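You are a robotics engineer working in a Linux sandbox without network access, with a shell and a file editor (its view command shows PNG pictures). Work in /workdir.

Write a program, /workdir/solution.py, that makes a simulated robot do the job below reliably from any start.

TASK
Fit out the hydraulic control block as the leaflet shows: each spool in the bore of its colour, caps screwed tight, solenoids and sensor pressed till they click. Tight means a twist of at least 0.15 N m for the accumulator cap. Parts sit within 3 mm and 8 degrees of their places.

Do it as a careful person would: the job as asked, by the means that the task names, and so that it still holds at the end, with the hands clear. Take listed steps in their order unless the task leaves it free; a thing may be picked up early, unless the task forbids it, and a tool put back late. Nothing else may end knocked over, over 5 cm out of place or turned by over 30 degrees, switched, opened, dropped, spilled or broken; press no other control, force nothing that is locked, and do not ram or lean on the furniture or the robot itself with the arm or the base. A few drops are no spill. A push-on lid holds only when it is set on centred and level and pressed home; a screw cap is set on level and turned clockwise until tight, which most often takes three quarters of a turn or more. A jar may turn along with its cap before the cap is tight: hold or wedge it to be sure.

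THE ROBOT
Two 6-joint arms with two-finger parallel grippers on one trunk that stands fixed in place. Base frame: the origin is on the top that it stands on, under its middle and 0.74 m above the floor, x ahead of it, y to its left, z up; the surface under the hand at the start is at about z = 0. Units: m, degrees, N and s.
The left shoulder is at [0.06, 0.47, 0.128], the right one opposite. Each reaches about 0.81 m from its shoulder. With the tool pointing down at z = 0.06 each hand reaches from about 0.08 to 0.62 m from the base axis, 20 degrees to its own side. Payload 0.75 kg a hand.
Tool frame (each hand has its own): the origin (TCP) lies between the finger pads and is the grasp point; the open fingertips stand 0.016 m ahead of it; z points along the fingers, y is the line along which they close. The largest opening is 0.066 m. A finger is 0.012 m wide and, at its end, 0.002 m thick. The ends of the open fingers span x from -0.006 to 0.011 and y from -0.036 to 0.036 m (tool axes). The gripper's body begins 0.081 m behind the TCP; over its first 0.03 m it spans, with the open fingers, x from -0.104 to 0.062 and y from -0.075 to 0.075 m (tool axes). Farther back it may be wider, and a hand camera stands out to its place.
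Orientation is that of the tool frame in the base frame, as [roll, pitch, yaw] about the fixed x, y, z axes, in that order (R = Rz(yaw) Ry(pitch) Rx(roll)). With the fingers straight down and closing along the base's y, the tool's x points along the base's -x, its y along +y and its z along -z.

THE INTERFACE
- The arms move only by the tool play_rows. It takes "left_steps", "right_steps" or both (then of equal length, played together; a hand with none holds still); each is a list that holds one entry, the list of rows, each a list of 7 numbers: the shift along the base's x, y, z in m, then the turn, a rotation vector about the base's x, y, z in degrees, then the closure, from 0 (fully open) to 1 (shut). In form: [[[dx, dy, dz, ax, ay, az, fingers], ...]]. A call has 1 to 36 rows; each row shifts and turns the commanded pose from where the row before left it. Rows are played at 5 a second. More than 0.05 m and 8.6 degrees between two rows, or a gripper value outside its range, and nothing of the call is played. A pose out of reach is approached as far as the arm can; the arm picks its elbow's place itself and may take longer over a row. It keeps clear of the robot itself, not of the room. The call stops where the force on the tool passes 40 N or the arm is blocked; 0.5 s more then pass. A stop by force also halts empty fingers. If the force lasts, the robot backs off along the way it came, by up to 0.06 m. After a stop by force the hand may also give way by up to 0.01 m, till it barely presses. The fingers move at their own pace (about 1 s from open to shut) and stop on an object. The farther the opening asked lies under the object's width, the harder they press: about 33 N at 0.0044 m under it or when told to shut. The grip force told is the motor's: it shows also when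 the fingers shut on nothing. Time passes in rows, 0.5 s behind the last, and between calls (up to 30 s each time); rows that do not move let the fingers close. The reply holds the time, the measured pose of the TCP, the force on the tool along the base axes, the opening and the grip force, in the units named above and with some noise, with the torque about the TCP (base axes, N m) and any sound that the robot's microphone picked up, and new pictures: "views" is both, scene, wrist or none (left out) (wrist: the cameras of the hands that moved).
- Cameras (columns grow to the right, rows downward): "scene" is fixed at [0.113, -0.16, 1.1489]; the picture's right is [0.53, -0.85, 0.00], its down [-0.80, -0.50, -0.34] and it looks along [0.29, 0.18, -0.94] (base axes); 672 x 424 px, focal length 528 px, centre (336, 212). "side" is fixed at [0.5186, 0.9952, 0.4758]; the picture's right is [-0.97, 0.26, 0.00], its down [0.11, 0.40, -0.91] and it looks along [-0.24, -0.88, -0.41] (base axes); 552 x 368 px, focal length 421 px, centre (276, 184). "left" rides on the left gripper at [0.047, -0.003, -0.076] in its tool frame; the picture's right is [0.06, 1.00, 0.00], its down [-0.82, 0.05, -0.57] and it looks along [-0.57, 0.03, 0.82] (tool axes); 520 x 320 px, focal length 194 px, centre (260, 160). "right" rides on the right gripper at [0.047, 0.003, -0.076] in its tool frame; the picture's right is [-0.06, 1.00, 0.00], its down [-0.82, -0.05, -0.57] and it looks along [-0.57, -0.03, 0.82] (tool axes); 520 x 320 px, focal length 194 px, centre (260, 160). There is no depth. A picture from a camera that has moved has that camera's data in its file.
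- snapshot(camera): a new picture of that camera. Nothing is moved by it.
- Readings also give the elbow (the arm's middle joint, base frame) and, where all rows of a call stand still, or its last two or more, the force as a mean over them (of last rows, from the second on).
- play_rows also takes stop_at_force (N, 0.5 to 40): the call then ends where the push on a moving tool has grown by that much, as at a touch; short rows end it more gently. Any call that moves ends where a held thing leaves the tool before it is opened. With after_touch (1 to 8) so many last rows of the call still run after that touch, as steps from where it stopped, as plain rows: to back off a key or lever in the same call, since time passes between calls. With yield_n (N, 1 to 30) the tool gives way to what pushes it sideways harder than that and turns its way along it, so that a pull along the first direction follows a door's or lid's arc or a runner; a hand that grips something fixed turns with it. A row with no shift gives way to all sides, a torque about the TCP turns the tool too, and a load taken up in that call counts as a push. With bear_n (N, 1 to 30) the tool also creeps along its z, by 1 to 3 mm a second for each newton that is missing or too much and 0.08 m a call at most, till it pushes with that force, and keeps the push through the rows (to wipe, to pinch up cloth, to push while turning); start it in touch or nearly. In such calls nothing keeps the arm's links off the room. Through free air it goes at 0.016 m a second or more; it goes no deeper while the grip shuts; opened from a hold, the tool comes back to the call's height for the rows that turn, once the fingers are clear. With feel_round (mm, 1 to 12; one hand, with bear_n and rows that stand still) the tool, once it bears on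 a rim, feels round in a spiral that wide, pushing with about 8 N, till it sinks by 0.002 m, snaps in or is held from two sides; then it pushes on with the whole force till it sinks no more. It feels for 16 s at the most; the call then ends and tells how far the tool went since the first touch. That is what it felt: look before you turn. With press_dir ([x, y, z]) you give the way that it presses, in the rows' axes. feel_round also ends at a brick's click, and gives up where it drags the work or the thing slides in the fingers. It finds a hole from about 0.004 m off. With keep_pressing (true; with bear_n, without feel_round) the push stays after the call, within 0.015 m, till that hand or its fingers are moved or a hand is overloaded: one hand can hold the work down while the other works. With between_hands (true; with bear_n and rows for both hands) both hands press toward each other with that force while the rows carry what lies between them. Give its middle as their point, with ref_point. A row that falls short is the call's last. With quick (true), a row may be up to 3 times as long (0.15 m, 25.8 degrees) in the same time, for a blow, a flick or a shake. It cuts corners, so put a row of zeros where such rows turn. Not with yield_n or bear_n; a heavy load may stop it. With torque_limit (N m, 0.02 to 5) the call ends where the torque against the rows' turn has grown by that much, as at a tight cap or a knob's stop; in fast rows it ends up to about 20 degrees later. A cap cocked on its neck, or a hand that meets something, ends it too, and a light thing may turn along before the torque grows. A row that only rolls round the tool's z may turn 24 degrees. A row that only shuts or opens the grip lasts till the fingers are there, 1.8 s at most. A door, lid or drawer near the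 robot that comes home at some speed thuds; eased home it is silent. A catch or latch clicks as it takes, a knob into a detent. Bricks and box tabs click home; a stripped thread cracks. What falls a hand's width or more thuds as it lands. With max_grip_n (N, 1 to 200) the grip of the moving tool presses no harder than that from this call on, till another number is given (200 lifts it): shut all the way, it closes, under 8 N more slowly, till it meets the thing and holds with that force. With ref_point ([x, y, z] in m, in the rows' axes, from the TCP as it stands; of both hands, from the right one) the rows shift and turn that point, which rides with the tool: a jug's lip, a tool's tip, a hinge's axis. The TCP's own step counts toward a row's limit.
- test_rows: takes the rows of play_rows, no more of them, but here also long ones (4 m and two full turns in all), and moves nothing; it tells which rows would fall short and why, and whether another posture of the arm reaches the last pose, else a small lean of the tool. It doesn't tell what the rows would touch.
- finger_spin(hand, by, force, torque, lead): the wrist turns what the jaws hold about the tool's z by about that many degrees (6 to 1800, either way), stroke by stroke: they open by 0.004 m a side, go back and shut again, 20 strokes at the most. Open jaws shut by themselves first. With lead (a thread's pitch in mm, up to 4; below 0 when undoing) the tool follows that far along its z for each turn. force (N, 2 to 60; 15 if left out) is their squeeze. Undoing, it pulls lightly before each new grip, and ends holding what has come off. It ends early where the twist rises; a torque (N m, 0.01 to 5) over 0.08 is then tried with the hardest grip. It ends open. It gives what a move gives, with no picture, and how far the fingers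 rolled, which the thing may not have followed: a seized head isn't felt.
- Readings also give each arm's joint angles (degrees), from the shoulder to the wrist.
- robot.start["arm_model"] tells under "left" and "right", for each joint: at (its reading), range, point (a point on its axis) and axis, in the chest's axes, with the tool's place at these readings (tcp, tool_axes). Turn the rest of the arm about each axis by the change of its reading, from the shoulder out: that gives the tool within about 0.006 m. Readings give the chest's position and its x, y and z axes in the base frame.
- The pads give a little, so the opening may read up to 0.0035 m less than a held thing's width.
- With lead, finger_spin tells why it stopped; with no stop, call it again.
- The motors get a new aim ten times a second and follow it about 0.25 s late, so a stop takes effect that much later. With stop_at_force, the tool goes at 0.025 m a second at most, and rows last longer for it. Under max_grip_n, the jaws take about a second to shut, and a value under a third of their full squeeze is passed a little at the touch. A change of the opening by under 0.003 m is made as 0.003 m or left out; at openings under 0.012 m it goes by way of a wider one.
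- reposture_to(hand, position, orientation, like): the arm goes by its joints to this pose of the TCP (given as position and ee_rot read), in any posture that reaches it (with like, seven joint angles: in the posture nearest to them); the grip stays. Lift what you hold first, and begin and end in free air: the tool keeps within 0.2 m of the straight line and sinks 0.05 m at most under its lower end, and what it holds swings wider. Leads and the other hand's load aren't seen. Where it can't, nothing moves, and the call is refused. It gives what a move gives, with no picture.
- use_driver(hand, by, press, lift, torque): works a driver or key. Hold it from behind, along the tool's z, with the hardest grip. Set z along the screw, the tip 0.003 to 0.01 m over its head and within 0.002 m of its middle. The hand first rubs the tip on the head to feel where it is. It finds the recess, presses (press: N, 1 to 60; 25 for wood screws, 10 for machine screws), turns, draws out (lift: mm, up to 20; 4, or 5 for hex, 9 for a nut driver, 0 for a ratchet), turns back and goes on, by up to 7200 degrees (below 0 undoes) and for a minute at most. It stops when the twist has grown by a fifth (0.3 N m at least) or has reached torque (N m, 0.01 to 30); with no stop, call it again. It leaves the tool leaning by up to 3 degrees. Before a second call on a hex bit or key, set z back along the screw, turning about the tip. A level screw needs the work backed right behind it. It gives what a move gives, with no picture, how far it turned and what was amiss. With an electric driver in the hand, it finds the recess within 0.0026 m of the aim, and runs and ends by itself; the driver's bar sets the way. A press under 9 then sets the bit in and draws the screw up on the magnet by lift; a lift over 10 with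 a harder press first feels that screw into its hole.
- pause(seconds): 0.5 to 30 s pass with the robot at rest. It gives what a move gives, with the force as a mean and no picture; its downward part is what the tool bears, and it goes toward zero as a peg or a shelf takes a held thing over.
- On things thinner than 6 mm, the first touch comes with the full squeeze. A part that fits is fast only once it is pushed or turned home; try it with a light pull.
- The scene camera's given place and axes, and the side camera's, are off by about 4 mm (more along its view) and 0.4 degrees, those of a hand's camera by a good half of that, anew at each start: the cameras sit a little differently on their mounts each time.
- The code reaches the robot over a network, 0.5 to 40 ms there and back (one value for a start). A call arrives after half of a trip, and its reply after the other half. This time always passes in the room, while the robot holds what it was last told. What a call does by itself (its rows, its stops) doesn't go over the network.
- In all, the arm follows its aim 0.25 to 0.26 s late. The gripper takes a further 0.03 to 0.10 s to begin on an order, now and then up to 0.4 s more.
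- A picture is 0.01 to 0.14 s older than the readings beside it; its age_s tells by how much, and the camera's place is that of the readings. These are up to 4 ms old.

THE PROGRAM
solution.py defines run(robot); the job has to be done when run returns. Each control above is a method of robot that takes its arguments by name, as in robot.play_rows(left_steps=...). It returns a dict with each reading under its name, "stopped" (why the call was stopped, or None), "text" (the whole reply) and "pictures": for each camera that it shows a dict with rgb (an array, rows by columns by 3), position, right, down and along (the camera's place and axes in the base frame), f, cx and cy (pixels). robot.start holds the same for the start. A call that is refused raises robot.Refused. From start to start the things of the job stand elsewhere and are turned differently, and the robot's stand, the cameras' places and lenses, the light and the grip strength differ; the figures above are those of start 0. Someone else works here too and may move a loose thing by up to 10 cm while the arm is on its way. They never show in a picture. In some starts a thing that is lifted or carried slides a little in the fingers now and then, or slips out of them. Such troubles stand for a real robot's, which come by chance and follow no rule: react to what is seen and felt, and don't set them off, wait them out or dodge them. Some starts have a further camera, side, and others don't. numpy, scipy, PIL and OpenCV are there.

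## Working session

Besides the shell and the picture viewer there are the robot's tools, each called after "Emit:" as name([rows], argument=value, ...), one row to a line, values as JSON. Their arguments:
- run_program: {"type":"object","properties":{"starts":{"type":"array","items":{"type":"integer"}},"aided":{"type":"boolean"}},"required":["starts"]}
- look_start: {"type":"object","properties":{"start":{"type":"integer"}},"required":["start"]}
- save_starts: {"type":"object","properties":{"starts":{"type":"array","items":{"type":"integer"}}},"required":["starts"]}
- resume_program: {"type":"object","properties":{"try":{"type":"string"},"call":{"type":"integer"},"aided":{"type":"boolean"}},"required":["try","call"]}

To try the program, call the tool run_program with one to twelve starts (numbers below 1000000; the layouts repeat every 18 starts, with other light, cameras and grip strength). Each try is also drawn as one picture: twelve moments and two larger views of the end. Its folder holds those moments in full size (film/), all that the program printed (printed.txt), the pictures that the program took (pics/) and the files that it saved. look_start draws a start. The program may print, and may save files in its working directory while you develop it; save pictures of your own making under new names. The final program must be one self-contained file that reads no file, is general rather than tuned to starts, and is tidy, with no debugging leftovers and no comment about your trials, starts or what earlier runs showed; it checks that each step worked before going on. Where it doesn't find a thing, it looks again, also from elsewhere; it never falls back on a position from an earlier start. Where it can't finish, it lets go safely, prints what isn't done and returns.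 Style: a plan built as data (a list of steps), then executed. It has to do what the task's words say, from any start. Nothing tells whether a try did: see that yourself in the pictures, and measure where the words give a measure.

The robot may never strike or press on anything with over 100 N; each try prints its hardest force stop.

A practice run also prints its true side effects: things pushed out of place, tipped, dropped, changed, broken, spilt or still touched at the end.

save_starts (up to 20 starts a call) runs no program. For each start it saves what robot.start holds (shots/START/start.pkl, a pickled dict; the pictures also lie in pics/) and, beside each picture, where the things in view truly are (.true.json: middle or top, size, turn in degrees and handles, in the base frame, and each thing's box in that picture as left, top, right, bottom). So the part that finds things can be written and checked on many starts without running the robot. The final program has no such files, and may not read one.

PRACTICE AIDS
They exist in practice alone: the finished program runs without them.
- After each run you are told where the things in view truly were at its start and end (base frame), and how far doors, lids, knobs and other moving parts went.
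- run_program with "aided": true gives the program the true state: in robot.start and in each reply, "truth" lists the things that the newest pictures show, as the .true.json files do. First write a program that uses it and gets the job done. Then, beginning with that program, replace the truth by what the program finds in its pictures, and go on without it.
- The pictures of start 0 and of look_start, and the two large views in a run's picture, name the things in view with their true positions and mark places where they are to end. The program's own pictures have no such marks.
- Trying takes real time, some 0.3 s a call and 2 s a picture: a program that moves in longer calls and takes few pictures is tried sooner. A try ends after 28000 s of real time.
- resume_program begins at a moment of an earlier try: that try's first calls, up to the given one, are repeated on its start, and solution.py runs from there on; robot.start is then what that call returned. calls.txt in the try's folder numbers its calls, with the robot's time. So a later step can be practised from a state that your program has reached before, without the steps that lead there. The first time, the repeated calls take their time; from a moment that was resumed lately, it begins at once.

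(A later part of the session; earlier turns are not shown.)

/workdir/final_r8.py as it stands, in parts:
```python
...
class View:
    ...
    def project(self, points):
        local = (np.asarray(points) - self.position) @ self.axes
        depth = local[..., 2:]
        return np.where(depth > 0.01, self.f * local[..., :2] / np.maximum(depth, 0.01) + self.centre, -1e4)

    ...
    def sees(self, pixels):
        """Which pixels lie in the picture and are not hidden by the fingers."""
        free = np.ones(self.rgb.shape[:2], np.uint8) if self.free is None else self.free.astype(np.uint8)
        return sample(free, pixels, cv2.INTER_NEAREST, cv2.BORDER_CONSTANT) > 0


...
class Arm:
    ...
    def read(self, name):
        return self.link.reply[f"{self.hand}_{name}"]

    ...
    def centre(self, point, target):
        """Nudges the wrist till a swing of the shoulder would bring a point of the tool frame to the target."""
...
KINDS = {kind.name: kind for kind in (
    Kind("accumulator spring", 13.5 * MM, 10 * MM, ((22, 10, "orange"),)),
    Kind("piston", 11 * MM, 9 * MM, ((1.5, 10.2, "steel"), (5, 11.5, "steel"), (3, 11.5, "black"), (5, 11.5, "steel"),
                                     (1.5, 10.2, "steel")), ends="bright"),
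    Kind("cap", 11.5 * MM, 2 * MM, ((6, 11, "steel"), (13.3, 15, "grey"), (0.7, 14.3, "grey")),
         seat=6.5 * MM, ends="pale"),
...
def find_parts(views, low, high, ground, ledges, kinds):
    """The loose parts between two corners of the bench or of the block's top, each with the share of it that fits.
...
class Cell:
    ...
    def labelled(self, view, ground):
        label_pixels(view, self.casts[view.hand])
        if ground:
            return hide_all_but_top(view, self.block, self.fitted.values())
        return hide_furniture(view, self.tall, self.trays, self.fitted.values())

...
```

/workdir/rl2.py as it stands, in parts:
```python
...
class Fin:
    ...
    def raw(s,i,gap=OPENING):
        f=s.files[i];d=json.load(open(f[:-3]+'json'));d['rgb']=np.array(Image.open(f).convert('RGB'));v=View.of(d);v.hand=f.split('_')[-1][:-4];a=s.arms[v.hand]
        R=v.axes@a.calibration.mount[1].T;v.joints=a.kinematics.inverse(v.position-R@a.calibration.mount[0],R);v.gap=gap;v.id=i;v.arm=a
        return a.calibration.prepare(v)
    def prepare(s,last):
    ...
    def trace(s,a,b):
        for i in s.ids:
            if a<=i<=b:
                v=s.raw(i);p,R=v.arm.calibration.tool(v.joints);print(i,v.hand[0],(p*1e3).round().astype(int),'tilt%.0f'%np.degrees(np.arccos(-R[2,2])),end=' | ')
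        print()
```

```bash
cd /workdir && ls && ls src && cmp solution.py final_r8.py && echo same && cat src/f_colour.py && diff -r src src_034
```

```text
base0.py
base_find2.txt
build.py
cal0.py
cams003.pkl
dev.py
dev_base.py
e10.py
e11.py
e12.py
e13.py
e6.py
e8.py
e9.py
e_tmp.py
ed.py
exp_base.py
final_r5.py
final_r7.py
final_r8.py
fit1.py
fit2.py
fit3.py
hull.npy
kin.py
lib.py
lint.py
mech.py
mont.py
o1.txt
o2.txt
par.sh
pics
rect.py
rl.py
rl2.py
runs
sfm.py
shots
so.sh
solution.py
src
src_026
src_027
src_031
src_034
start0
t1.py
t2.py
t_a.py
t_b.py
t_base.py
t_bel.py
t_block.py
t_c.py
t_cal.py
t_cast.py
t_clear.py
t_close.py
t_col.py
t_dbg.py
t_ent.py
t_f1.py
t_f2.py
t_f3.py
t_f4.py
t_find.py
t_find2.py
t_fr.py
t_fric.py
t_furn.py
t_held.py
t_held2.py
t_held3.py
t_held4.py
t_held5.py
t_held6.py
t_lag.py
t_lag2.py
t_lean.py
t_lean2.py
t_lean3.py
t_lean4.py
t_lean5.py
t_ly.py
t_ly2.py
t_ly3.py
t_map.py
t_mc.py
t_model.py
t_pis.py
t_pis2.py
t_pis3.py
t_pis4.py
t_plan.py
t_plan0.py
t_plan2.py
t_prep.py
t_recal.py
t_riv.py
t_roll.py
t_s1.py
t_s2.py
t_s3.py
t_s4.py
t_s5.py
t_sec.py
t_sec2.py
t_set.py
t_shape.py
t_smoke.py
t_str.py
t_str2.py
t_str3.py
t_str4.py
t_tab.py
t_top.py
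t_w.py
t_w2.py
t_way.py
util.py
v
x1.py
x2.py
x3.py
x4.py
a_geom.py
b_block.py
c_calib.py
c_space.py
d_arm.py
e_parts.py
f_colour.py
g_bench.py
h_find.py
i_plan.py
j_cell.py
k_job.py
same


# ---------------------------------------------------------------- colours

BENCH_RGB = np.array([112.0, 124.0, 119.0])
LABELS = ("hidden", "bench", "tray", "white", "grey", "rough", "black",
          "red", "orange", "gold", "green", "teal", "blue")
HIDDEN, BENCH, TRAY, WHITE, GREY, ROUGH, BLACK = range(7)
# For each vivid colour: the range of its hue in degrees and the least strength of its tint.
HUES = {"red": (-14, 25, 80), "orange": (-50, -14, 100), "gold": (-105, -50, 100), "green": (-158, -115, 75),
        "teal": (-200, -158, 75), "blue": (80, 140, 75)}


def shades(rgb):
    """Red and blue against green in thousandths, and the log of the brightness against the bench's."""
    total = rgb.sum(-1) + 30
    return (1000 * (rgb[..., 0] - rgb[..., 1]) / total, 1000 * (rgb[..., 2] - rgb[..., 1]) / total,
            np.log(total / float(BENCH_RGB.sum() + 30)))


def bench_pixels(view):
    """The colours that a picture shows where the bench is, which are mostly the bench's own."""
    rows, columns = view.rgb.shape[:2]
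    pixels = np.stack(np.meshgrid(np.arange(0, columns, 4), np.arange(0, rows, 4)), -1).reshape(-1, 2)
    x, y, _ = view.on_plane(pixels, 0).T
    rgb = sample(view.rgb, pixels)[view.sees(pixels) & (np.abs(x - 0.3) < 0.35) & (np.abs(y) < 0.62)].astype(float)
    return rgb[shades(rgb)[2] > -0.8]


def balance_for(cast):
    """The factors that take a camera's cast out of its colours."""
    return np.float32(BENCH_RGB / cast * cast.sum() / BENCH_RGB.sum())


def bench_colour(view, cast):
    """The bench's colour in a picture with about this cast, or the cast itself if little of the bench shows."""
    rgb = bench_pixels(view)
    red, blue, _ = shades(rgb * balance_for(cast))
    rgb = rgb[(red < -12) & (red > -80) & (np.abs(blue + 15) < 40)]
    return np.median(rgb, 0) if len(rgb) >= 100 else cast


def colour_cast(views):
    """The bench's colour as one camera shows it. The first guess is the middle tint of all that isn't bright."""
    rgb = np.vstack([bench_pixels(view) for view in views])
    rgb = rgb[shades(rgb)[2] < 0.4]
    guess = np.median(rgb / rgb.sum(1, keepdims=True), 0) * np.median(rgb.sum(1))
    return np.median([bench_colour(view, guess) for view in views], 0)


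def roughness(rgb):
    """How much fine detail each pixel has around it, such as the turns of a spring."""
    grey = cv2.cvtColor(rgb, cv2.COLOR_RGB2GRAY)
    smooth = cv2.medianBlur(grey, 5)
    return cv2.GaussianBlur(cv2.absdiff(grey, smooth) / (smooth + np.float32(30)), (0, 0), 1.2)


def label_pixels(view, cast):
    """Gives each pixel of the view one of the LABELS."""
    level, balance = BENCH_RGB.sum() / bench_colour(view, cast).sum(), balance_for(cast)
    rgb = cv2.GaussianBlur(view.rgb.astype(np.float32), (0, 0), 0.6)
    unclipped = np.clip((252 - rgb.max(-1, keepdims=True)) / 17, 0, 1)
    red, blue, light = shades(rgb * (1 + (balance - 1) * unclipped) * np.float32(level))
    free = np.ones(light.shape, bool) if view.free is None else view.free
    neutral = 0.6 * (red + 31) + 0.8 * (blue + 13)
    benchlike = (free & (np.hypot(red + 31, blue + 13) < 14)).astype(np.float32)
    around = cv2.blur(light * benchlike, (31, 31)) / (cv2.blur(benchlike, (31, 31)) + 0.01)
    labels = np.full(light.shape, BENCH, np.uint8)
    labels[(neutral > 16) | (np.abs(light - around) > 0.27) | (light > 0.55)] = GREY
    labels[(labels == GREY) & (light > 0.35)] = WHITE
    labels[(labels == GREY) & (light - around < -0.4)] = BLACK
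    labels[(red > -14) & (blue < -17) & (light > -0.5)] = TRAY
    labels[roughness(view.rgb) > np.where(labels <= TRAY, 0.06, 0.04)] = ROUGH
    tint, hue = np.hypot(red + 12, blue + 12), np.degrees(np.arctan2(blue, red))
    for name, (low, high, least) in HUES.items():
        labels[(tint > least) & ((hue - low) % 360 < high - low)] = LABELS.index(name)
    view.labels = labels * free
    return view
diff -r src/f_colour.py src_034/f_colour.py
21,22c21,22
< def bench_pixels(view):
<     """The colours that a picture shows where the bench is, which are mostly the bench's own."""
---
> def bench_colour(view):
>     """The bench's colour in this picture, or None if little of it shows."""
27,40c27,29
<     return rgb[shades(rgb)[2] > -0.8]
< 
< 
< def balance_for(cast):
<     """The factors that take a camera's cast out of its colours."""
<     return np.float32(BENCH_RGB / cast * cast.sum() / BENCH_RGB.sum())
< 
< 
< def bench_colour(view, cast):
<     """The bench's colour in a picture with about this cast, or the cast itself if little of the bench shows."""
<     rgb = bench_pixels(view)
<     red, blue, _ = shades(rgb * balance_for(cast))
<     rgb = rgb[(red < -12) & (red > -80) & (np.abs(blue + 15) < 40)]
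<     return np.median(rgb, 0) if len(rgb) >= 100 else cast
---
>     red, blue, light = shades(rgb)
>     rgb = rgb[(red < -12) & (red > -80) & (np.abs(blue + 15) < 40) & (light > -0.8)]
>     return np.median(rgb, 0) if len(rgb) >= 100 else None
44,48c33,35
<     """The bench's colour as one camera shows it. The first guess is the middle tint of all that isn't bright."""
<     rgb = np.vstack([bench_pixels(view) for view in views])
<     rgb = rgb[shades(rgb)[2] < 0.4]
<     guess = np.median(rgb / rgb.sum(1, keepdims=True), 0) * np.median(rgb.sum(1))
<     return np.median([bench_colour(view, guess) for view in views], 0)
---
>     """The bench's colour as one camera shows it."""
>     colours = [colour for colour in map(bench_colour, views) if colour is not None]
>     return np.median(colours, 0) if colours else BENCH_RGB
60c47,49
<     level, balance = BENCH_RGB.sum() / bench_colour(view, cast).sum(), balance_for(cast)
---
>     own = bench_colour(view)
>     level = BENCH_RGB.sum() / (cast if own is None else own).sum()
>     balance = np.float32(BENCH_RGB / cast * cast.sum() / BENCH_RGB.sum())
```

```bash
cd /workdir && cat rl2.py && cat build.py && cat t_smoke.py && cat lint.py | head -50 && cat t_close.py | head -60
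```

```text
"""offline helpers for runs of the final build (pictures only)"""
exec(open('/workdir/rl.py').read())
import os
class Fin:
    def __init__(s,run,start):
        s.dir=f'/workdir/runs/{run}_start{start}';s.start=pickle.load(open(f'/workdir/shots/{start}/start.pkl','rb'))
        s.files={int(f.split('/')[-1].split('_')[0]):f for f in glob.glob(s.dir+'/pics/*.png') if f.endswith(('left.png','right.png')) and '/000_' not in f}
        s.ids=sorted(s.files)
        class R: start=s.start;Refused=KeyError
        s.j=Job(R,PLAN);s.c=s.j.cell;s.arms={a.hand:a for a in s.c.arms}
        s.calls=[l.split() for l in open(s.dir+'/calls.txt')]
    def raw(s,i,gap=OPENING):
        f=s.files[i];d=json.load(open(f[:-3]+'json'));d['rgb']=np.array(Image.open(f).convert('RGB'));v=View.of(d);v.hand=f.split('_')[-1][:-4];a=s.arms[v.hand]
        R=v.axes@a.calibration.mount[1].T;v.joints=a.kinematics.inverse(v.position-R@a.calibration.mount[0],R);v.gap=gap;v.id=i;v.arm=a
        return a.calibration.prepare(v)
    def prepare(s,last):
        c=s.c;p=s.dir+'/prep.pkl'
        if os.path.exists(p): restore(s.j,pickle.load(open(p,'rb')));return
        V=[s.raw(i) for i in s.ids if i<=last];P0=[find_block(v) for v in V[:8]];c.block=np.median([b for b in P0 if b is not None],0)
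        c.block,fx,mi=calibrate({h:a.calibration for h,a in s.arms.items()},c.block,V[:26]);print(c.block,mi)
        for v in V: v.arm.calibration.prepare(v)
        c.casts={h:colour_cast([v for v in V if v.hand==h]) for h in HANDS}
        for v in V: label_pixels(v,c.casts[v.hand])
        c.trays=find_trays(V,c.block);c.tall=c.robot+block_solids(c.block)+find_backdrop(V,c.block);c.margin=12*MM;c.update(V,*c.bench,0.0,c.sought())
        pickle.dump(dump(s.j),open(p,'wb'))
    def trace(s,a,b):
        for i in s.ids:
            if a<=i<=b:
                v=s.raw(i);p,R=v.arm.calibration.tool(v.joints);print(i,v.hand[0],(p*1e3).round().astype(int),'tilt%.0f'%np.degrees(np.arccos(-R[2,2])),end=' | ')
        print()
"""build.py [--final] [--from RUN CALL] tails..."""
import sys,glob,pickle,base64,zlib,numpy as np
a=sys.argv[1:];src=''.join(open(f).read() for f in sorted(glob.glob('src/*.py')))
if a[:1]==['--final']: src=''.join(l for l in src.splitlines(True) if not l.rstrip().endswith('# dev'))
else:
    src+=open('dev.py').read()
    if a[:1]==['--from']:
        d=pickle.load(open(f'runs/{a[1]}/states.pkl','rb'))[int(a[2])];s0=pickle.load(open(f'runs/{a[1]}/log.pkl','rb'))[0]
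        s0={'arm_model':s0['arm_model'],'pictures':{c:{**p,'rgb':np.zeros((2,2,3),'u1')} for c,p in s0['pictures'].items()}}
        src+='STATE=%r\n'%base64.b64encode(zlib.compress(pickle.dumps((d,s0))));a=a[3:]
    for f in a: src+=open(f).read()
open('solution.py','w').write(src)
compile(src,'solution.py','exec')
import pickle,importlib.util,numpy as np
sp=importlib.util.spec_from_file_location('sol','solution.py');m=importlib.util.module_from_spec(sp);import sys;sys.modules['sol']=m;sp.loader.exec_module(m)
class R:
    class Refused(Exception): pass
    start=pickle.load(open('shots/3/start.pkl','rb'))
    def __getattr__(s,n):
        def f(**k): raise R.Refused('no')
        return f
m.run(R())
for s in range(18):
    st=pickle.load(open(f'shots/{s}/start.pkl','rb'));print(s,[(round(st['pictures'][h]['f'],1),st['pictures'][h]['cy']) for h in('left','right')],end='; ')
"""undefined and unused names in the final build"""
import ast,glob,builtins,symtable,re
src=''.join(open(f).read() for f in sorted(glob.glob('src/*.py')))
src=''.join(l for l in src.splitlines(True) if not l.rstrip().endswith('# dev'))
top=symtable.symtable(src,'s','exec');defined={s.get_name() for s in top.get_symbols() if s.is_assigned() or s.is_imported()}
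def walk(t):
    for s in t.get_symbols():
        n=s.get_name()
        if s.is_global() and s.is_referenced() and n not in defined and not hasattr(builtins,n): print('undefined',n,'in',t.get_name())
        if t.get_type()=='function' and s.is_local() and not s.is_referenced() and False and not any(n in [x.get_name() for x in c.get_symbols()] for c in t.get_children()): print('unused local',n,'in',t.get_name())
    for c in t.get_children(): walk(c)
walk(top)
tree=ast.parse(src);attrs={n.attr for n in ast.walk(tree) if isinstance(n,ast.Attribute) and isinstance(n.ctx,ast.Load)};names={n.id for n in ast.walk(tree) if isinstance(n,ast.Name) and isinstance(n.ctx,ast.Load)}
for n in sorted(defined-names-{'run'}): print('unused global',n)
own=set()
for c in ast.walk(tree):
    if isinstance(c,ast.ClassDef):
        for f in c.body:
            n=f.name if isinstance(f,ast.FunctionDef) else f.target.id if isinstance(f,ast.AnnAssign) else f.targets[0].id if isinstance(f,ast.Assign) else None
            own.add(n)
            if n and not n.startswith('__') and n not in attrs: print('unused member',c.name,n)
stored={n.attr for n in ast.walk(tree) if isinstance(n,ast.Attribute) and isinstance(n.ctx,ast.Store)}
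for n in stored-attrs: print('attr never read',n)
for n in ast.walk(tree):
    if isinstance(n,ast.Attribute) and isinstance(n.ctx,ast.Load) and n.attr not in own|stored:
        b=n.value;b=b.id if isinstance(b,ast.Name) else b.attr if isinstance(b,ast.Attribute) else None
        if b in('self','cell','arm','stance','take','part','kind','view','held','planner','move','job','link','calibration','kinematics'): print('unknown attr',b,n.attr,n.lineno)
print(len(src.splitlines()),'lines, longest',max(map(len,src.splitlines())))
"""re-run the close looks of a run; print those that differ"""
exec(open('rl.py').read())
import re
for s in sys.argv[2:]:
    r=Run(f'{sys.argv[1]}_start{s}');L=open(r.dir+'/out.txt').read().splitlines();n=0;low=[]
    for l0,l1 in zip(L,L[1:]):
        m=re.match(r"\s*(\d+)   plan \('(\w+)', '([\w ]+)', array\((\[.*?\])\)",l0);f=re.match(r"\s*(\d+)    found (.*)",l1)
        if not(m and f): continue
        a,b=int(m[1]),int(f[1]);c=np.array(eval(m[4]))*MM;S=r.snaps(a+1,b)
        if len(S)!=2 or c[2]>0.05: continue
        j=r.job(a);V=[r.view(k,j) for k in S]
        for p in j.cell.loose:
            if np.abs(p.centre-c)[:2].max()>0.035 and any(p.kind.name+' ' in x for x in [p.kind.name+' ']):
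                for v in V: hide_part(v,p)
        F=find_parts(V,c[:2]-.045,c[:2]+.045,0,j.cell.ledges,KINDS.values());n+=1
        old=[(x[1],np.array([float(t) for t in x[2].split()]),float(x[3]),float(x[4])) for x in re.finditer(r"([a-z][a-z ]+) \[([-\d. ]+)\] z([-\d.]+) s([\d.]+)",f[2])]
        o=min(old,key=lambda o:np.linalg.norm(o[1]-c*1e3),default=None);p=min(F,key=lambda f:np.linalg.norm(f[0].centre-c),default=None)
        if o and p and p[0].kind.name==o[0] and abs(np.arcsin(p[0].axis[2].clip(-1,1))-np.arcsin(o[2]))<0.16 and np.isfinite(p[1]) and np.linalg.norm(p[0].centre*1e3-o[1])<3:
            if p[1]<0.5: low.append('%s %.2f>%.2f'%(o[0][:4],o[3],p[1]))
            continue
        print(s,a,'old',o,'new',p and (p[0].kind.name,(p[0].centre*1e3).round(),p[0].axis[2].round(2),round(p[1],2)))
    print(s,n,'looks',low,flush=True)
```

```bash
cd /workdir && cat src/j_cell.py
```

```text
# ---------------------------------------------------------------- the work cell

BELIEVED = 0.38
# Ways to look at a point: the tool's tilt in degrees and the row of the picture that shows the point.
GLANCES = ((0, 70), (20, 70), (45, 70), (0, 130), (0, 190), (-20, 130))


def nearest_first(start, postures):
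    left, tour = list(postures), [start]
    while left:
        tour.append(left.pop(int(np.argmin([np.abs(q - tour[-1]).max() for q in left]))))
    return tour[1:]


def block_tour(arm, block, solids, count, seed):
    """Postures, as unlike as can be, from which the hand camera sees the block."""
    rng = np.random.default_rng(seed)
    shape, found = hand_shape(OPENING), []
    for _ in range(500):
        spot = on_block(block, [0.01, rng.uniform(-0.05, 0.05), BLOCK_TOP])
        azimuth, tilt, distance, row = rng.uniform([-np.pi, 0, 0.15, 60], [np.pi, 42 * DEG, 0.25, 100])
        q = arm.solve(*arm.aim(spot, azimuth, tilt, distance, row))
        if q is not None and arm.room(q, shape, solids) > 0.03:
            found.append(q)
    if len(found) <= count:
        return found
    scaled, chosen = found / np.std(found, 0), [0]
    while len(chosen) < count:
        chosen.append(np.linalg.norm(scaled[:, None] - scaled[chosen], axis=-1).min(1).argmax())
    return [found[i] for i in chosen]


def bench_tour(arm, solids, swing=0.0):
    """Postures from which the hand camera sees the arm's half of the bench."""
    shape, found = hand_shape(OPENING), []
    for radius, tilt in ((0.19, -12), (0.3, -3), (0.4, 5), (0.48, 20)):
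        for waist in (-50, -20, 10, 40, 68):
            azimuth = (waist * DEG - swing) * arm.kinematics.signs[0]
            spot = arm.kinematics.shoulder * [1, 1, 0] + radius * heading(azimuth)
            options = (arm.solve(spot + UP * z, tool_axes(azimuth, tilt * DEG)) for z in (0.19, 0.24, 0.3))
            q = next((q for q in options if q is not None and arm.room(q, shape, solids) > 0.025), None)
            if q is not None and abs(spot[1]) < 0.66:
                found.append(q)
    return found


def lookouts(arm, point, solids, clutter, count, distances):
    """Postures that show a point from close by and from unlike directions."""
    shape, options = hand_shape(OPENING), []
    for azimuth, (tilt, row), distance in product(np.arange(0, 360, 30) * DEG, GLANCES, distances):
        position, axes = arm.aim(point, azimuth, tilt * DEG, distance, row)
        q = arm.solve(position, axes)
        if q is not None:
            eye = arm.calibration.camera(position, axes)[0]
            steepness = (-4 if ground_under(point) else 3) * unit(eye - point)[2]
            options.append((q, eye, strain(q, axes) + distance / 0.03 + steepness))
    if not options:
        return []
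    postures, eyes, costs = map(np.array, zip(*options))
    sights = (eyes - point) / np.linalg.norm(eyes - point, axis=1, keepdims=True)
    costs += 20 * blocked(eyes, point + 0.03 * sights, solids)
    seen, chosen = [], []
    while len(chosen) < count and np.isfinite(costs).any():
        alike = sum(12 * np.clip((sights @ sight - 0.6) / 0.4, 0, 1) ** 2 for sight in seen)
        best = np.argmin(costs + alike + np.abs(postures - ([arm.joints] + chosen)[-1]).max(1))
        costs[best] = np.inf
        if arm.room(postures[best], shape, solids + clutter) > 8 * MM:
            chosen.append(postures[best])
            seen.append(sights[best])
    return chosen


class Cell:
    """The robot and what it knows of the things around it.

    `tall` are the solids that may hide a part, `loose` has each loose part with the share of it that fitted its
    pictures, and `fitted` the part that stands out of each bore. `sought` tells which kinds may still lie about."""

    def __init__(self, robot, sought):
        self.link, self.sought = Link(robot), sought
        self.arms = [Arm(self.link, hand) for hand in HANDS]
        self.tall = self.robot = robot_solids([arm.kinematics.shoulder for arm in self.arms])
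        self.block, self.trays, self.casts = None, [], {}
        self.loose, self.fitted, self.close_ups = {}, {}, []
        self.margin, self.clutter = 25 * MM, [CLUTTER]

    def mouth(self, bore):
        return on_block(self.block, BORES[bore])

    def fit(self, kind, bore):
        """Notes a part that has gone into its bore, if it stays in sight."""
        if kind.seat:
            self.fitted[bore] = Part.entered(kind, self.mouth(bore), kind.seat)

    def believes(self, part):
        """Whether a loose part is more than a shadow or a hole, which have no vivid colour and fit poorly."""
        return self.loose[part] > BELIEVED or any(colour in HUES for colour in part.kind.colours)

    def solids(self, without=None):
        parts = (part for part in (*self.loose, *self.fitted.values()) if part is not without)
        return self.tall + self.trays + [solid for part in parts for solid in part.solids()]

    def move(self, arm, q):
        shape, solids = hand_shape(arm.gap, arm.load), self.solids()
        for margin in (self.margin, self.margin / 2):
            way = arm.route(q, shape, solids, self.clutter, margin)
            if way:
                return arm.follow(way)
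        raise NoWay(f"there is no free way for the {arm.hand} arm")

    def park(self, arm):
        q = arm.kinematics.inverse(arm.kinematics.shoulder * [1, 0.96, 0] + [0.27, 0, 0.2], tool_axes(0))
        if np.abs(q - arm.joints).max() > 5 * DEG:
            self.move(arm, q)

    def travel(self, arm, q):
        """Takes one arm to a posture, with the other one out of the way."""
        for other in self.arms:
            if other is not arm:
                self.park(other)
        self.move(arm, q)

    def tour(self, arm, postures):
        """Pictures from those of the postures that the arm can get to."""
        arm.grip(OPENING)
        views = []
        for q in nearest_first(arm.joints, postures):
            try:
                self.travel(arm, q)
            except NoWay:
                continue
            views.append(arm.look())
        return views

    def labelled(self, view, ground):
        label_pixels(view, self.casts[view.hand])
        if ground:
            return hide_all_but_top(view, self.block, self.fitted.values())
        return hide_furniture(view, self.tall, self.trays, self.fitted.values())

    def nearest_arm(self, point):
        return min(self.arms, key=lambda arm: arm.radius(point))

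    def spot_block(self):
        """The block's rough pose, as most of the cameras agree on it."""
        views = [View.of(picture) for picture in self.link.robot.start["pictures"].values()]
        for arm in self.arms:
            self.park(arm)
        views += [View.of(self.link.call("snapshot", camera=camera)["pictures"][camera])
                  for camera in self.link.robot.start["pictures"] if camera not in HANDS]
        for arm in (None, *self.arms):
            if arm is not None:
                spots = (np.array([x, 0.3 * arm.kinematics.shoulder[1], 0.27]) for x in (0.2, 0.35))
                postures = (arm.solve(spot, tool_axes(0)) for spot in spots)
                views += self.tour(arm, [q for q in postures if q is not None])
            poses = np.array([pose for pose in map(find_block, views) if pose is not None]).reshape(-1, 3)
            agree = (np.abs(poses[:, None] - poses) < [0.035, 0.035, 0.25]).all(-1)
            if agree.sum(1).max(initial=0) >= 2:
                return np.median(poses[agree[agree.sum(1).argmax()]], 0)
        raise Trouble("the block wasn't found")

    def prepare(self):
        """Finds the block, calibrates the arms on it and maps the bench."""
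        self.block, views = self.spot_block(), []
        for seed in range(3):
            keep_out = [leaflet_solid(self.block[0] + 0.14, self.block[1], 0, 0.8)]
            self.tall = self.robot + block_solids(self.block) + keep_out
            for arm in self.arms:
                views += self.tour(arm, block_tour(arm, self.block, self.solids() + [CLUTTER], 12, seed))
            self.block, fixes, misses = calibrate({arm.hand: arm.calibration for arm in self.arms}, self.block, views)
            P('cal', self.block, len(fixes), misses)  # dev
            if all(sum(fix.view.hand == hand and miss < 5 for fix, miss in zip(fixes, misses)) >= 7 for hand in HANDS):
                break
        else:
            raise Trouble("the arms couldn't be calibrated on the block")
        for arm in self.arms[::-1]:
            views += self.tour(arm, bench_tour(arm, self.solids() + [CLUTTER]))
        self.casts = {hand: colour_cast([view for view in views if view.hand == hand]) for hand in HANDS}
        for view in views:
            label_pixels(view, self.casts[view.hand])
        self.trays = find_trays(views, self.block)
        self.tall = self.robot + block_solids(self.block) + (find_backdrop(views, self.block) or keep_out)
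        self.margin = 12 * MM
        self.update(views, *self.bench, 0.0, self.sought())

    @property
    def bench(self):
        """The corners of the area where parts are looked for."""
        return np.array([-0.05, -0.68]), np.array([self.block[0] + 0.33, 0.68])

    @property
    def ledges(self):
        """The low things that a part may lean on."""
        return self.trays + block_solids(self.block)[-1:]

    def update(self, views, low, high, ground, kinds):
        """Takes the loose parts between two corners of the bench or the block from these views, and returns them."""
        views = [self.labelled(view, ground) for view in views]
        for part in list(self.loose):
            inside = ground_under(part.centre) == ground and ((part.centre[:2] > low) & (part.centre[:2] < high)).all()
            if inside and best_views(views, part.centre):
                del self.loose[part]
        for view, part in product(views, self.loose):
            hide_part(view, part)
        found = find_parts(views, low - 0.01, high + 0.01, ground, self.ledges, kinds)
        P('   found', '; '.join('%s %s z%.2f s%.2f' % (p.kind.name, (p.centre * 1e3).round(), p.axis[2], s) for p, s in found.items()))  # dev
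        if ground:
            fits = [settle(part, views) for part in list(found)[:3]]
            P('   on top', [((p.centre * 1e3).round(1), p.axis, round(f)) for p, f in fits], [(t['name'], t['centre'], t.get('tilt')) for t in last_truth() if t.get('centre', [0, 0, 0])[2] > 0.077 and 'tilt' in t])  # dev
            found = {part: 1.0 for part, fit in sorted(fits, key=lambda fit: -fit[1])[:1] if fit > 27}
        self.loose.update(found)
        return list(found)

    def inspect(self, arm, point, reach, count, kind):
        """Looks closely round a point of the bench for any parts, or of the block for one of a kind. Returns them."""
        distances, ground = np.array([0.09, 0.12, 0.15]) + reach, ground_under(point)
        self.clutter = [CLUTTER, Solid.standing(*self.block, BLOCK_HALF, ground + CLUTTER_HEIGHT)]
        try:
            postures = lookouts(arm, point, self.solids(), self.clutter, count + (ground > 0), distances)
            self.close_ups = self.tour(arm, postures)
        finally:
            self.clutter = [CLUTTER]
        if not self.close_ups:
            return []
        kinds = [kind] if ground else self.sought()
        return self.update(self.close_ups, point[:2] - reach, point[:2] + reach, ground, kinds)

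    def survey(self, swing):
        """Looks over the whole bench, from places that are swung aside by this angle."""
        views = []
        for arm in self.arms:
            views += self.tour(arm, bench_tour(arm, self.solids() + [CLUTTER], swing))
        self.update(views, *self.bench, 0.0, self.sought())
```

```bash
cd /workdir && python3 build.py && rm -f runs/034_start110/prep.pkl && cat > t_110.py <<'E'
exec(open('rl2.py').read())
F=Fin('034',110);F.prepare(150);c=F.c
print(c.casts)
for p,s in c.loose.items(): print(p.kind.name,(p.centre*1e3).round(),round(s,2))
F.trace(204,214)
V=[F.raw(i) for i in (208,210)]
for p in list(c.loose):
    if 'spring' in p.kind.name:
        seen=[v for v in V if v.sees(v.project(p.centre[None])).all()] if hasattr(V[0],'project') else V
        print(p.kind.name,(p.centre*1e3).round(),len(seen))
        if len(seen)==2:
            W=[c.labelled(v,0.0) for v in V]
            print([(q.kind.name,(q.centre*1e3).round(),round(s,2)) for q,s in find_parts(W,p.centre[:2]-.045,p.centre[:2]+.045,0,c.ledges,KINDS.values()).items()])
E
time python3 t_110.py; python3 build.py --final; python3 lint.py; python3 t_smoke.py
```

```text
[ 0.33 -0.05 -0.  ] [ 1.43  1.28  2.17  1.82  3.36  1.37  3.35  0.97  2.03  1.68  1.05  1.79  1.18  1.14  2.    1.11  0.89  2.25 16.27  2.03  1.3   2.38  0.6   5.46]
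   found cap [ 122. -345.    9.] z1.00 s0.82; solenoid [ 168. -195.   13.] z0.00 s0.64; blue spool [228. -95.  17.] z1.00 s0.89; green spool [474.  49.  18.] z1.00 s0.89; gold spool [215.  86.  17.] z1.00 s0.85; cap [ 459. -282.   10.] z1.00 s0.71; red spool [429. -20.  17.] z1.00 s0.88; solenoid [ 578. -223.   13.] z0.01 s0.62; accumulator spring [461. 169.  11.] z1.00 s0.86; solenoid [ 450. -397.   13.] z0.01 s0.57; accumulator spring [119.  78.  11.] z1.00 s0.87; sensor [ 469. -162.    8.] z-0.03 s0.79; strainer [ 412. -207.   18.] z1.00 s0.65; piston [344.  97.   9.] z1.00 s0.72; piston [145. -16.   8.] z1.00 s0.65; solenoid [ 354. -472.   14.] z-0.01 s0.45; valve spring [434. 276.  10.] z1.00 s0.85; valve spring [209. -39.  10.] z1.00 s0.83; valve spring [474. 112.  10.] z1.00 s0.84; cap [ 590. -498.   10.] z-1.00 s0.67; valve spring [ 77. 234.   9.] z1.00 s0.68; cap [ 554. -488.   15.] z0.01 s0.56; strainer [538. -43.  10.] z0.00 s0.39
{'left': array([132., 141., 132.]), 'right': array([154., 143., 123.])}
cap [ 122. -345.    9.] 0.82
solenoid [ 168. -195.   13.] 0.64
blue spool [228. -95.  17.] 0.89
green spool [474.  49.  18.] 0.89
gold spool [215.  86.  17.] 0.85
cap [ 459. -282.   10.] 0.71
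red spool [429. -20.  17.] 0.88
solenoid [ 578. -223.   13.] 0.62
accumulator spring [461. 169.  11.] 0.86
solenoid [ 450. -397.   13.] 0.57
accumulator spring [119.  78.  11.] 0.87
sensor [ 469. -162.    8.] 0.79
strainer [ 412. -207.   18.] 0.65
piston [344.  97.   9.] 0.72
piston [145. -16.   8.] 0.65
solenoid [ 354. -472.   14.] 0.45
valve spring [434. 276.  10.] 0.85
valve spring [209. -39.  10.] 0.83
valve spring [474. 112.  10.] 0.84
cap [ 590. -498.   10.] 0.67
valve spring [ 77. 234.   9.] 0.68
cap [ 554. -488.   15.] 0.56
strainer [538. -43.  10.] 0.39
208 r [155  25  96] tilt45 | 210 r [176  48  98] tilt45 | 212 r [200  34 118] tilt45 | 214 r [155  60 147] tilt20 | 
accumulator spring [461. 169.  11.] 0
accumulator spring [119.  78.  11.] 2
[('accumulator spring', array([119.,  77.,  11.]), np.float64(0.87))]
valve spring [434. 276.  10.] 0
valve spring [209. -39.  10.] 0
valve spring [474. 112.  10.] 0
valve spring [ 77. 234.   9.] 1
unused global _
2353 lines, longest 120
Trying again, because reposture_to was refused: no.
Stopped, because play_rows was refused: no.
Trying again, because play_rows was refused: no.
Stopped, because play_rows was refused: no.
Not done: put in, accumulator spring, left accumulator bore.
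Not done: put in, accumulator spring, right accumulator bore.
Not done: put in, piston, left accumulator bore.
Not done: put in, piston, right accumulator bore.
Not done: put in, cap, left accumulator bore.
Not done: screw tight, cap, left accumulator bore.
Not done: put in, cap, right accumulator bore.
Not done: screw tight, cap, right accumulator bore.
Not done: put in, valve spring, red bore.
Not done: put in, valve spring, green bore.
Not done: put in, valve spring, blue bore.
Not done: put in, valve spring, gold bore.
Not done: put in, red spool, red bore.
Not done: put in, green spool, green bore.
Not done: put in, blue spool, blue bore.
Not done: put in, gold spool, gold bore.
Not done: put in, solenoid, red bore.
Not done: press home, solenoid, red bore.
Not done: put in, solenoid, green bore.
Not done: press home, solenoid, green bore.
Not done: put in, solenoid, blue bore.
Not done: press home, solenoid, blue bore.
Not done: put in, solenoid, gold bore.
Not done: press home, solenoid, gold bore.
Not done: put in, strainer, strainer bore.
Not done: push down, strainer, strainer bore.
Not done: put in, sensor, sensor bore.
Not done: press home, sensor, sensor bore.
0 [(194.3, 160.0), (194.3, 160.0)]; 1 [(194.3, 160.0), (194.3, 160.0)]; 2 [(194.3, 160.0), (194.3, 160.0)]; 3 [(194.3, 160.0), (194.3, 160.0)]; 4 [(194.3, 160.0), (194.3, 160.0)]; 5 [(194.3, 160.0), (194.3, 160.0)]; 6 [(194.3, 160.0), (194.3, 160.0)]; 7 [(194.3, 160.0), (194.3, 160.0)]; 8 [(194.3, 160.0), (194.3, 160.0)]; 9 [(194.3, 160.0), (194.3, 160.0)]; 10 [(194.3, 160.0), (194.3, 160.0)]; 11 [(194.3, 160.0), (194.3, 160.0)]; 12 [(194.3, 160.0), (194.3, 160.0)]; 13 [(194.3, 160.0), (194.3, 160.0)]; 14 [(194.3, 160.0), (194.3, 160.0)]; 15 [(194.3, 160.0), (194.3, 160.0)]; 16 [(194.3, 160.0), (194.3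, 160.0)]; 17 [(194.3, 160.0), (194.3, 160.0)]; real	0m54.278s
user	0m55.798s
sys	0m1.393s
```

```bash
cd /workdir && cp solution.py final_r9.py && rm -rf src_035 && cp -r src src_035 && grep -nE "truth|# dev|open\(|pickle|\bP\(|start [0-9]|trial|earlier run" solution.py; head -40 solution.py
```

```text
"""Fits out the hydraulic control block in the order of its leaflet."""
from dataclasses import dataclass, replace
from functools import cached_property
from itertools import product

import cv2
import numpy as np
from scipy.optimize import least_squares
from scipy.spatial.transform import Rotation

MM = 1e-3
DEG = np.pi / 180
UP = np.array([0.0, 0.0, 1.0])
HANDS = ("left", "right")


# ---------------------------------------------------------------- geometry

def rot_y(angle):
    c, s = np.cos(angle), np.sin(angle)
    return np.array([[c, 0, s], [0, 1, 0], [-s, 0, c]])


def rot_z(angle):
    c, s = np.cos(angle), np.sin(angle)
    return np.array([[c, -s, 0], [s, c, 0], [0, 0, 1]])


def from_rotvec(vector):
    return cv2.Rodrigues(np.asarray(vector, float))[0]


def to_rotvec(matrix):
    return Rotation.from_matrix(matrix).as_rotvec()


def unit(vector):
    return np.asarray(vector, float) / np.linalg.norm(vector)
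```

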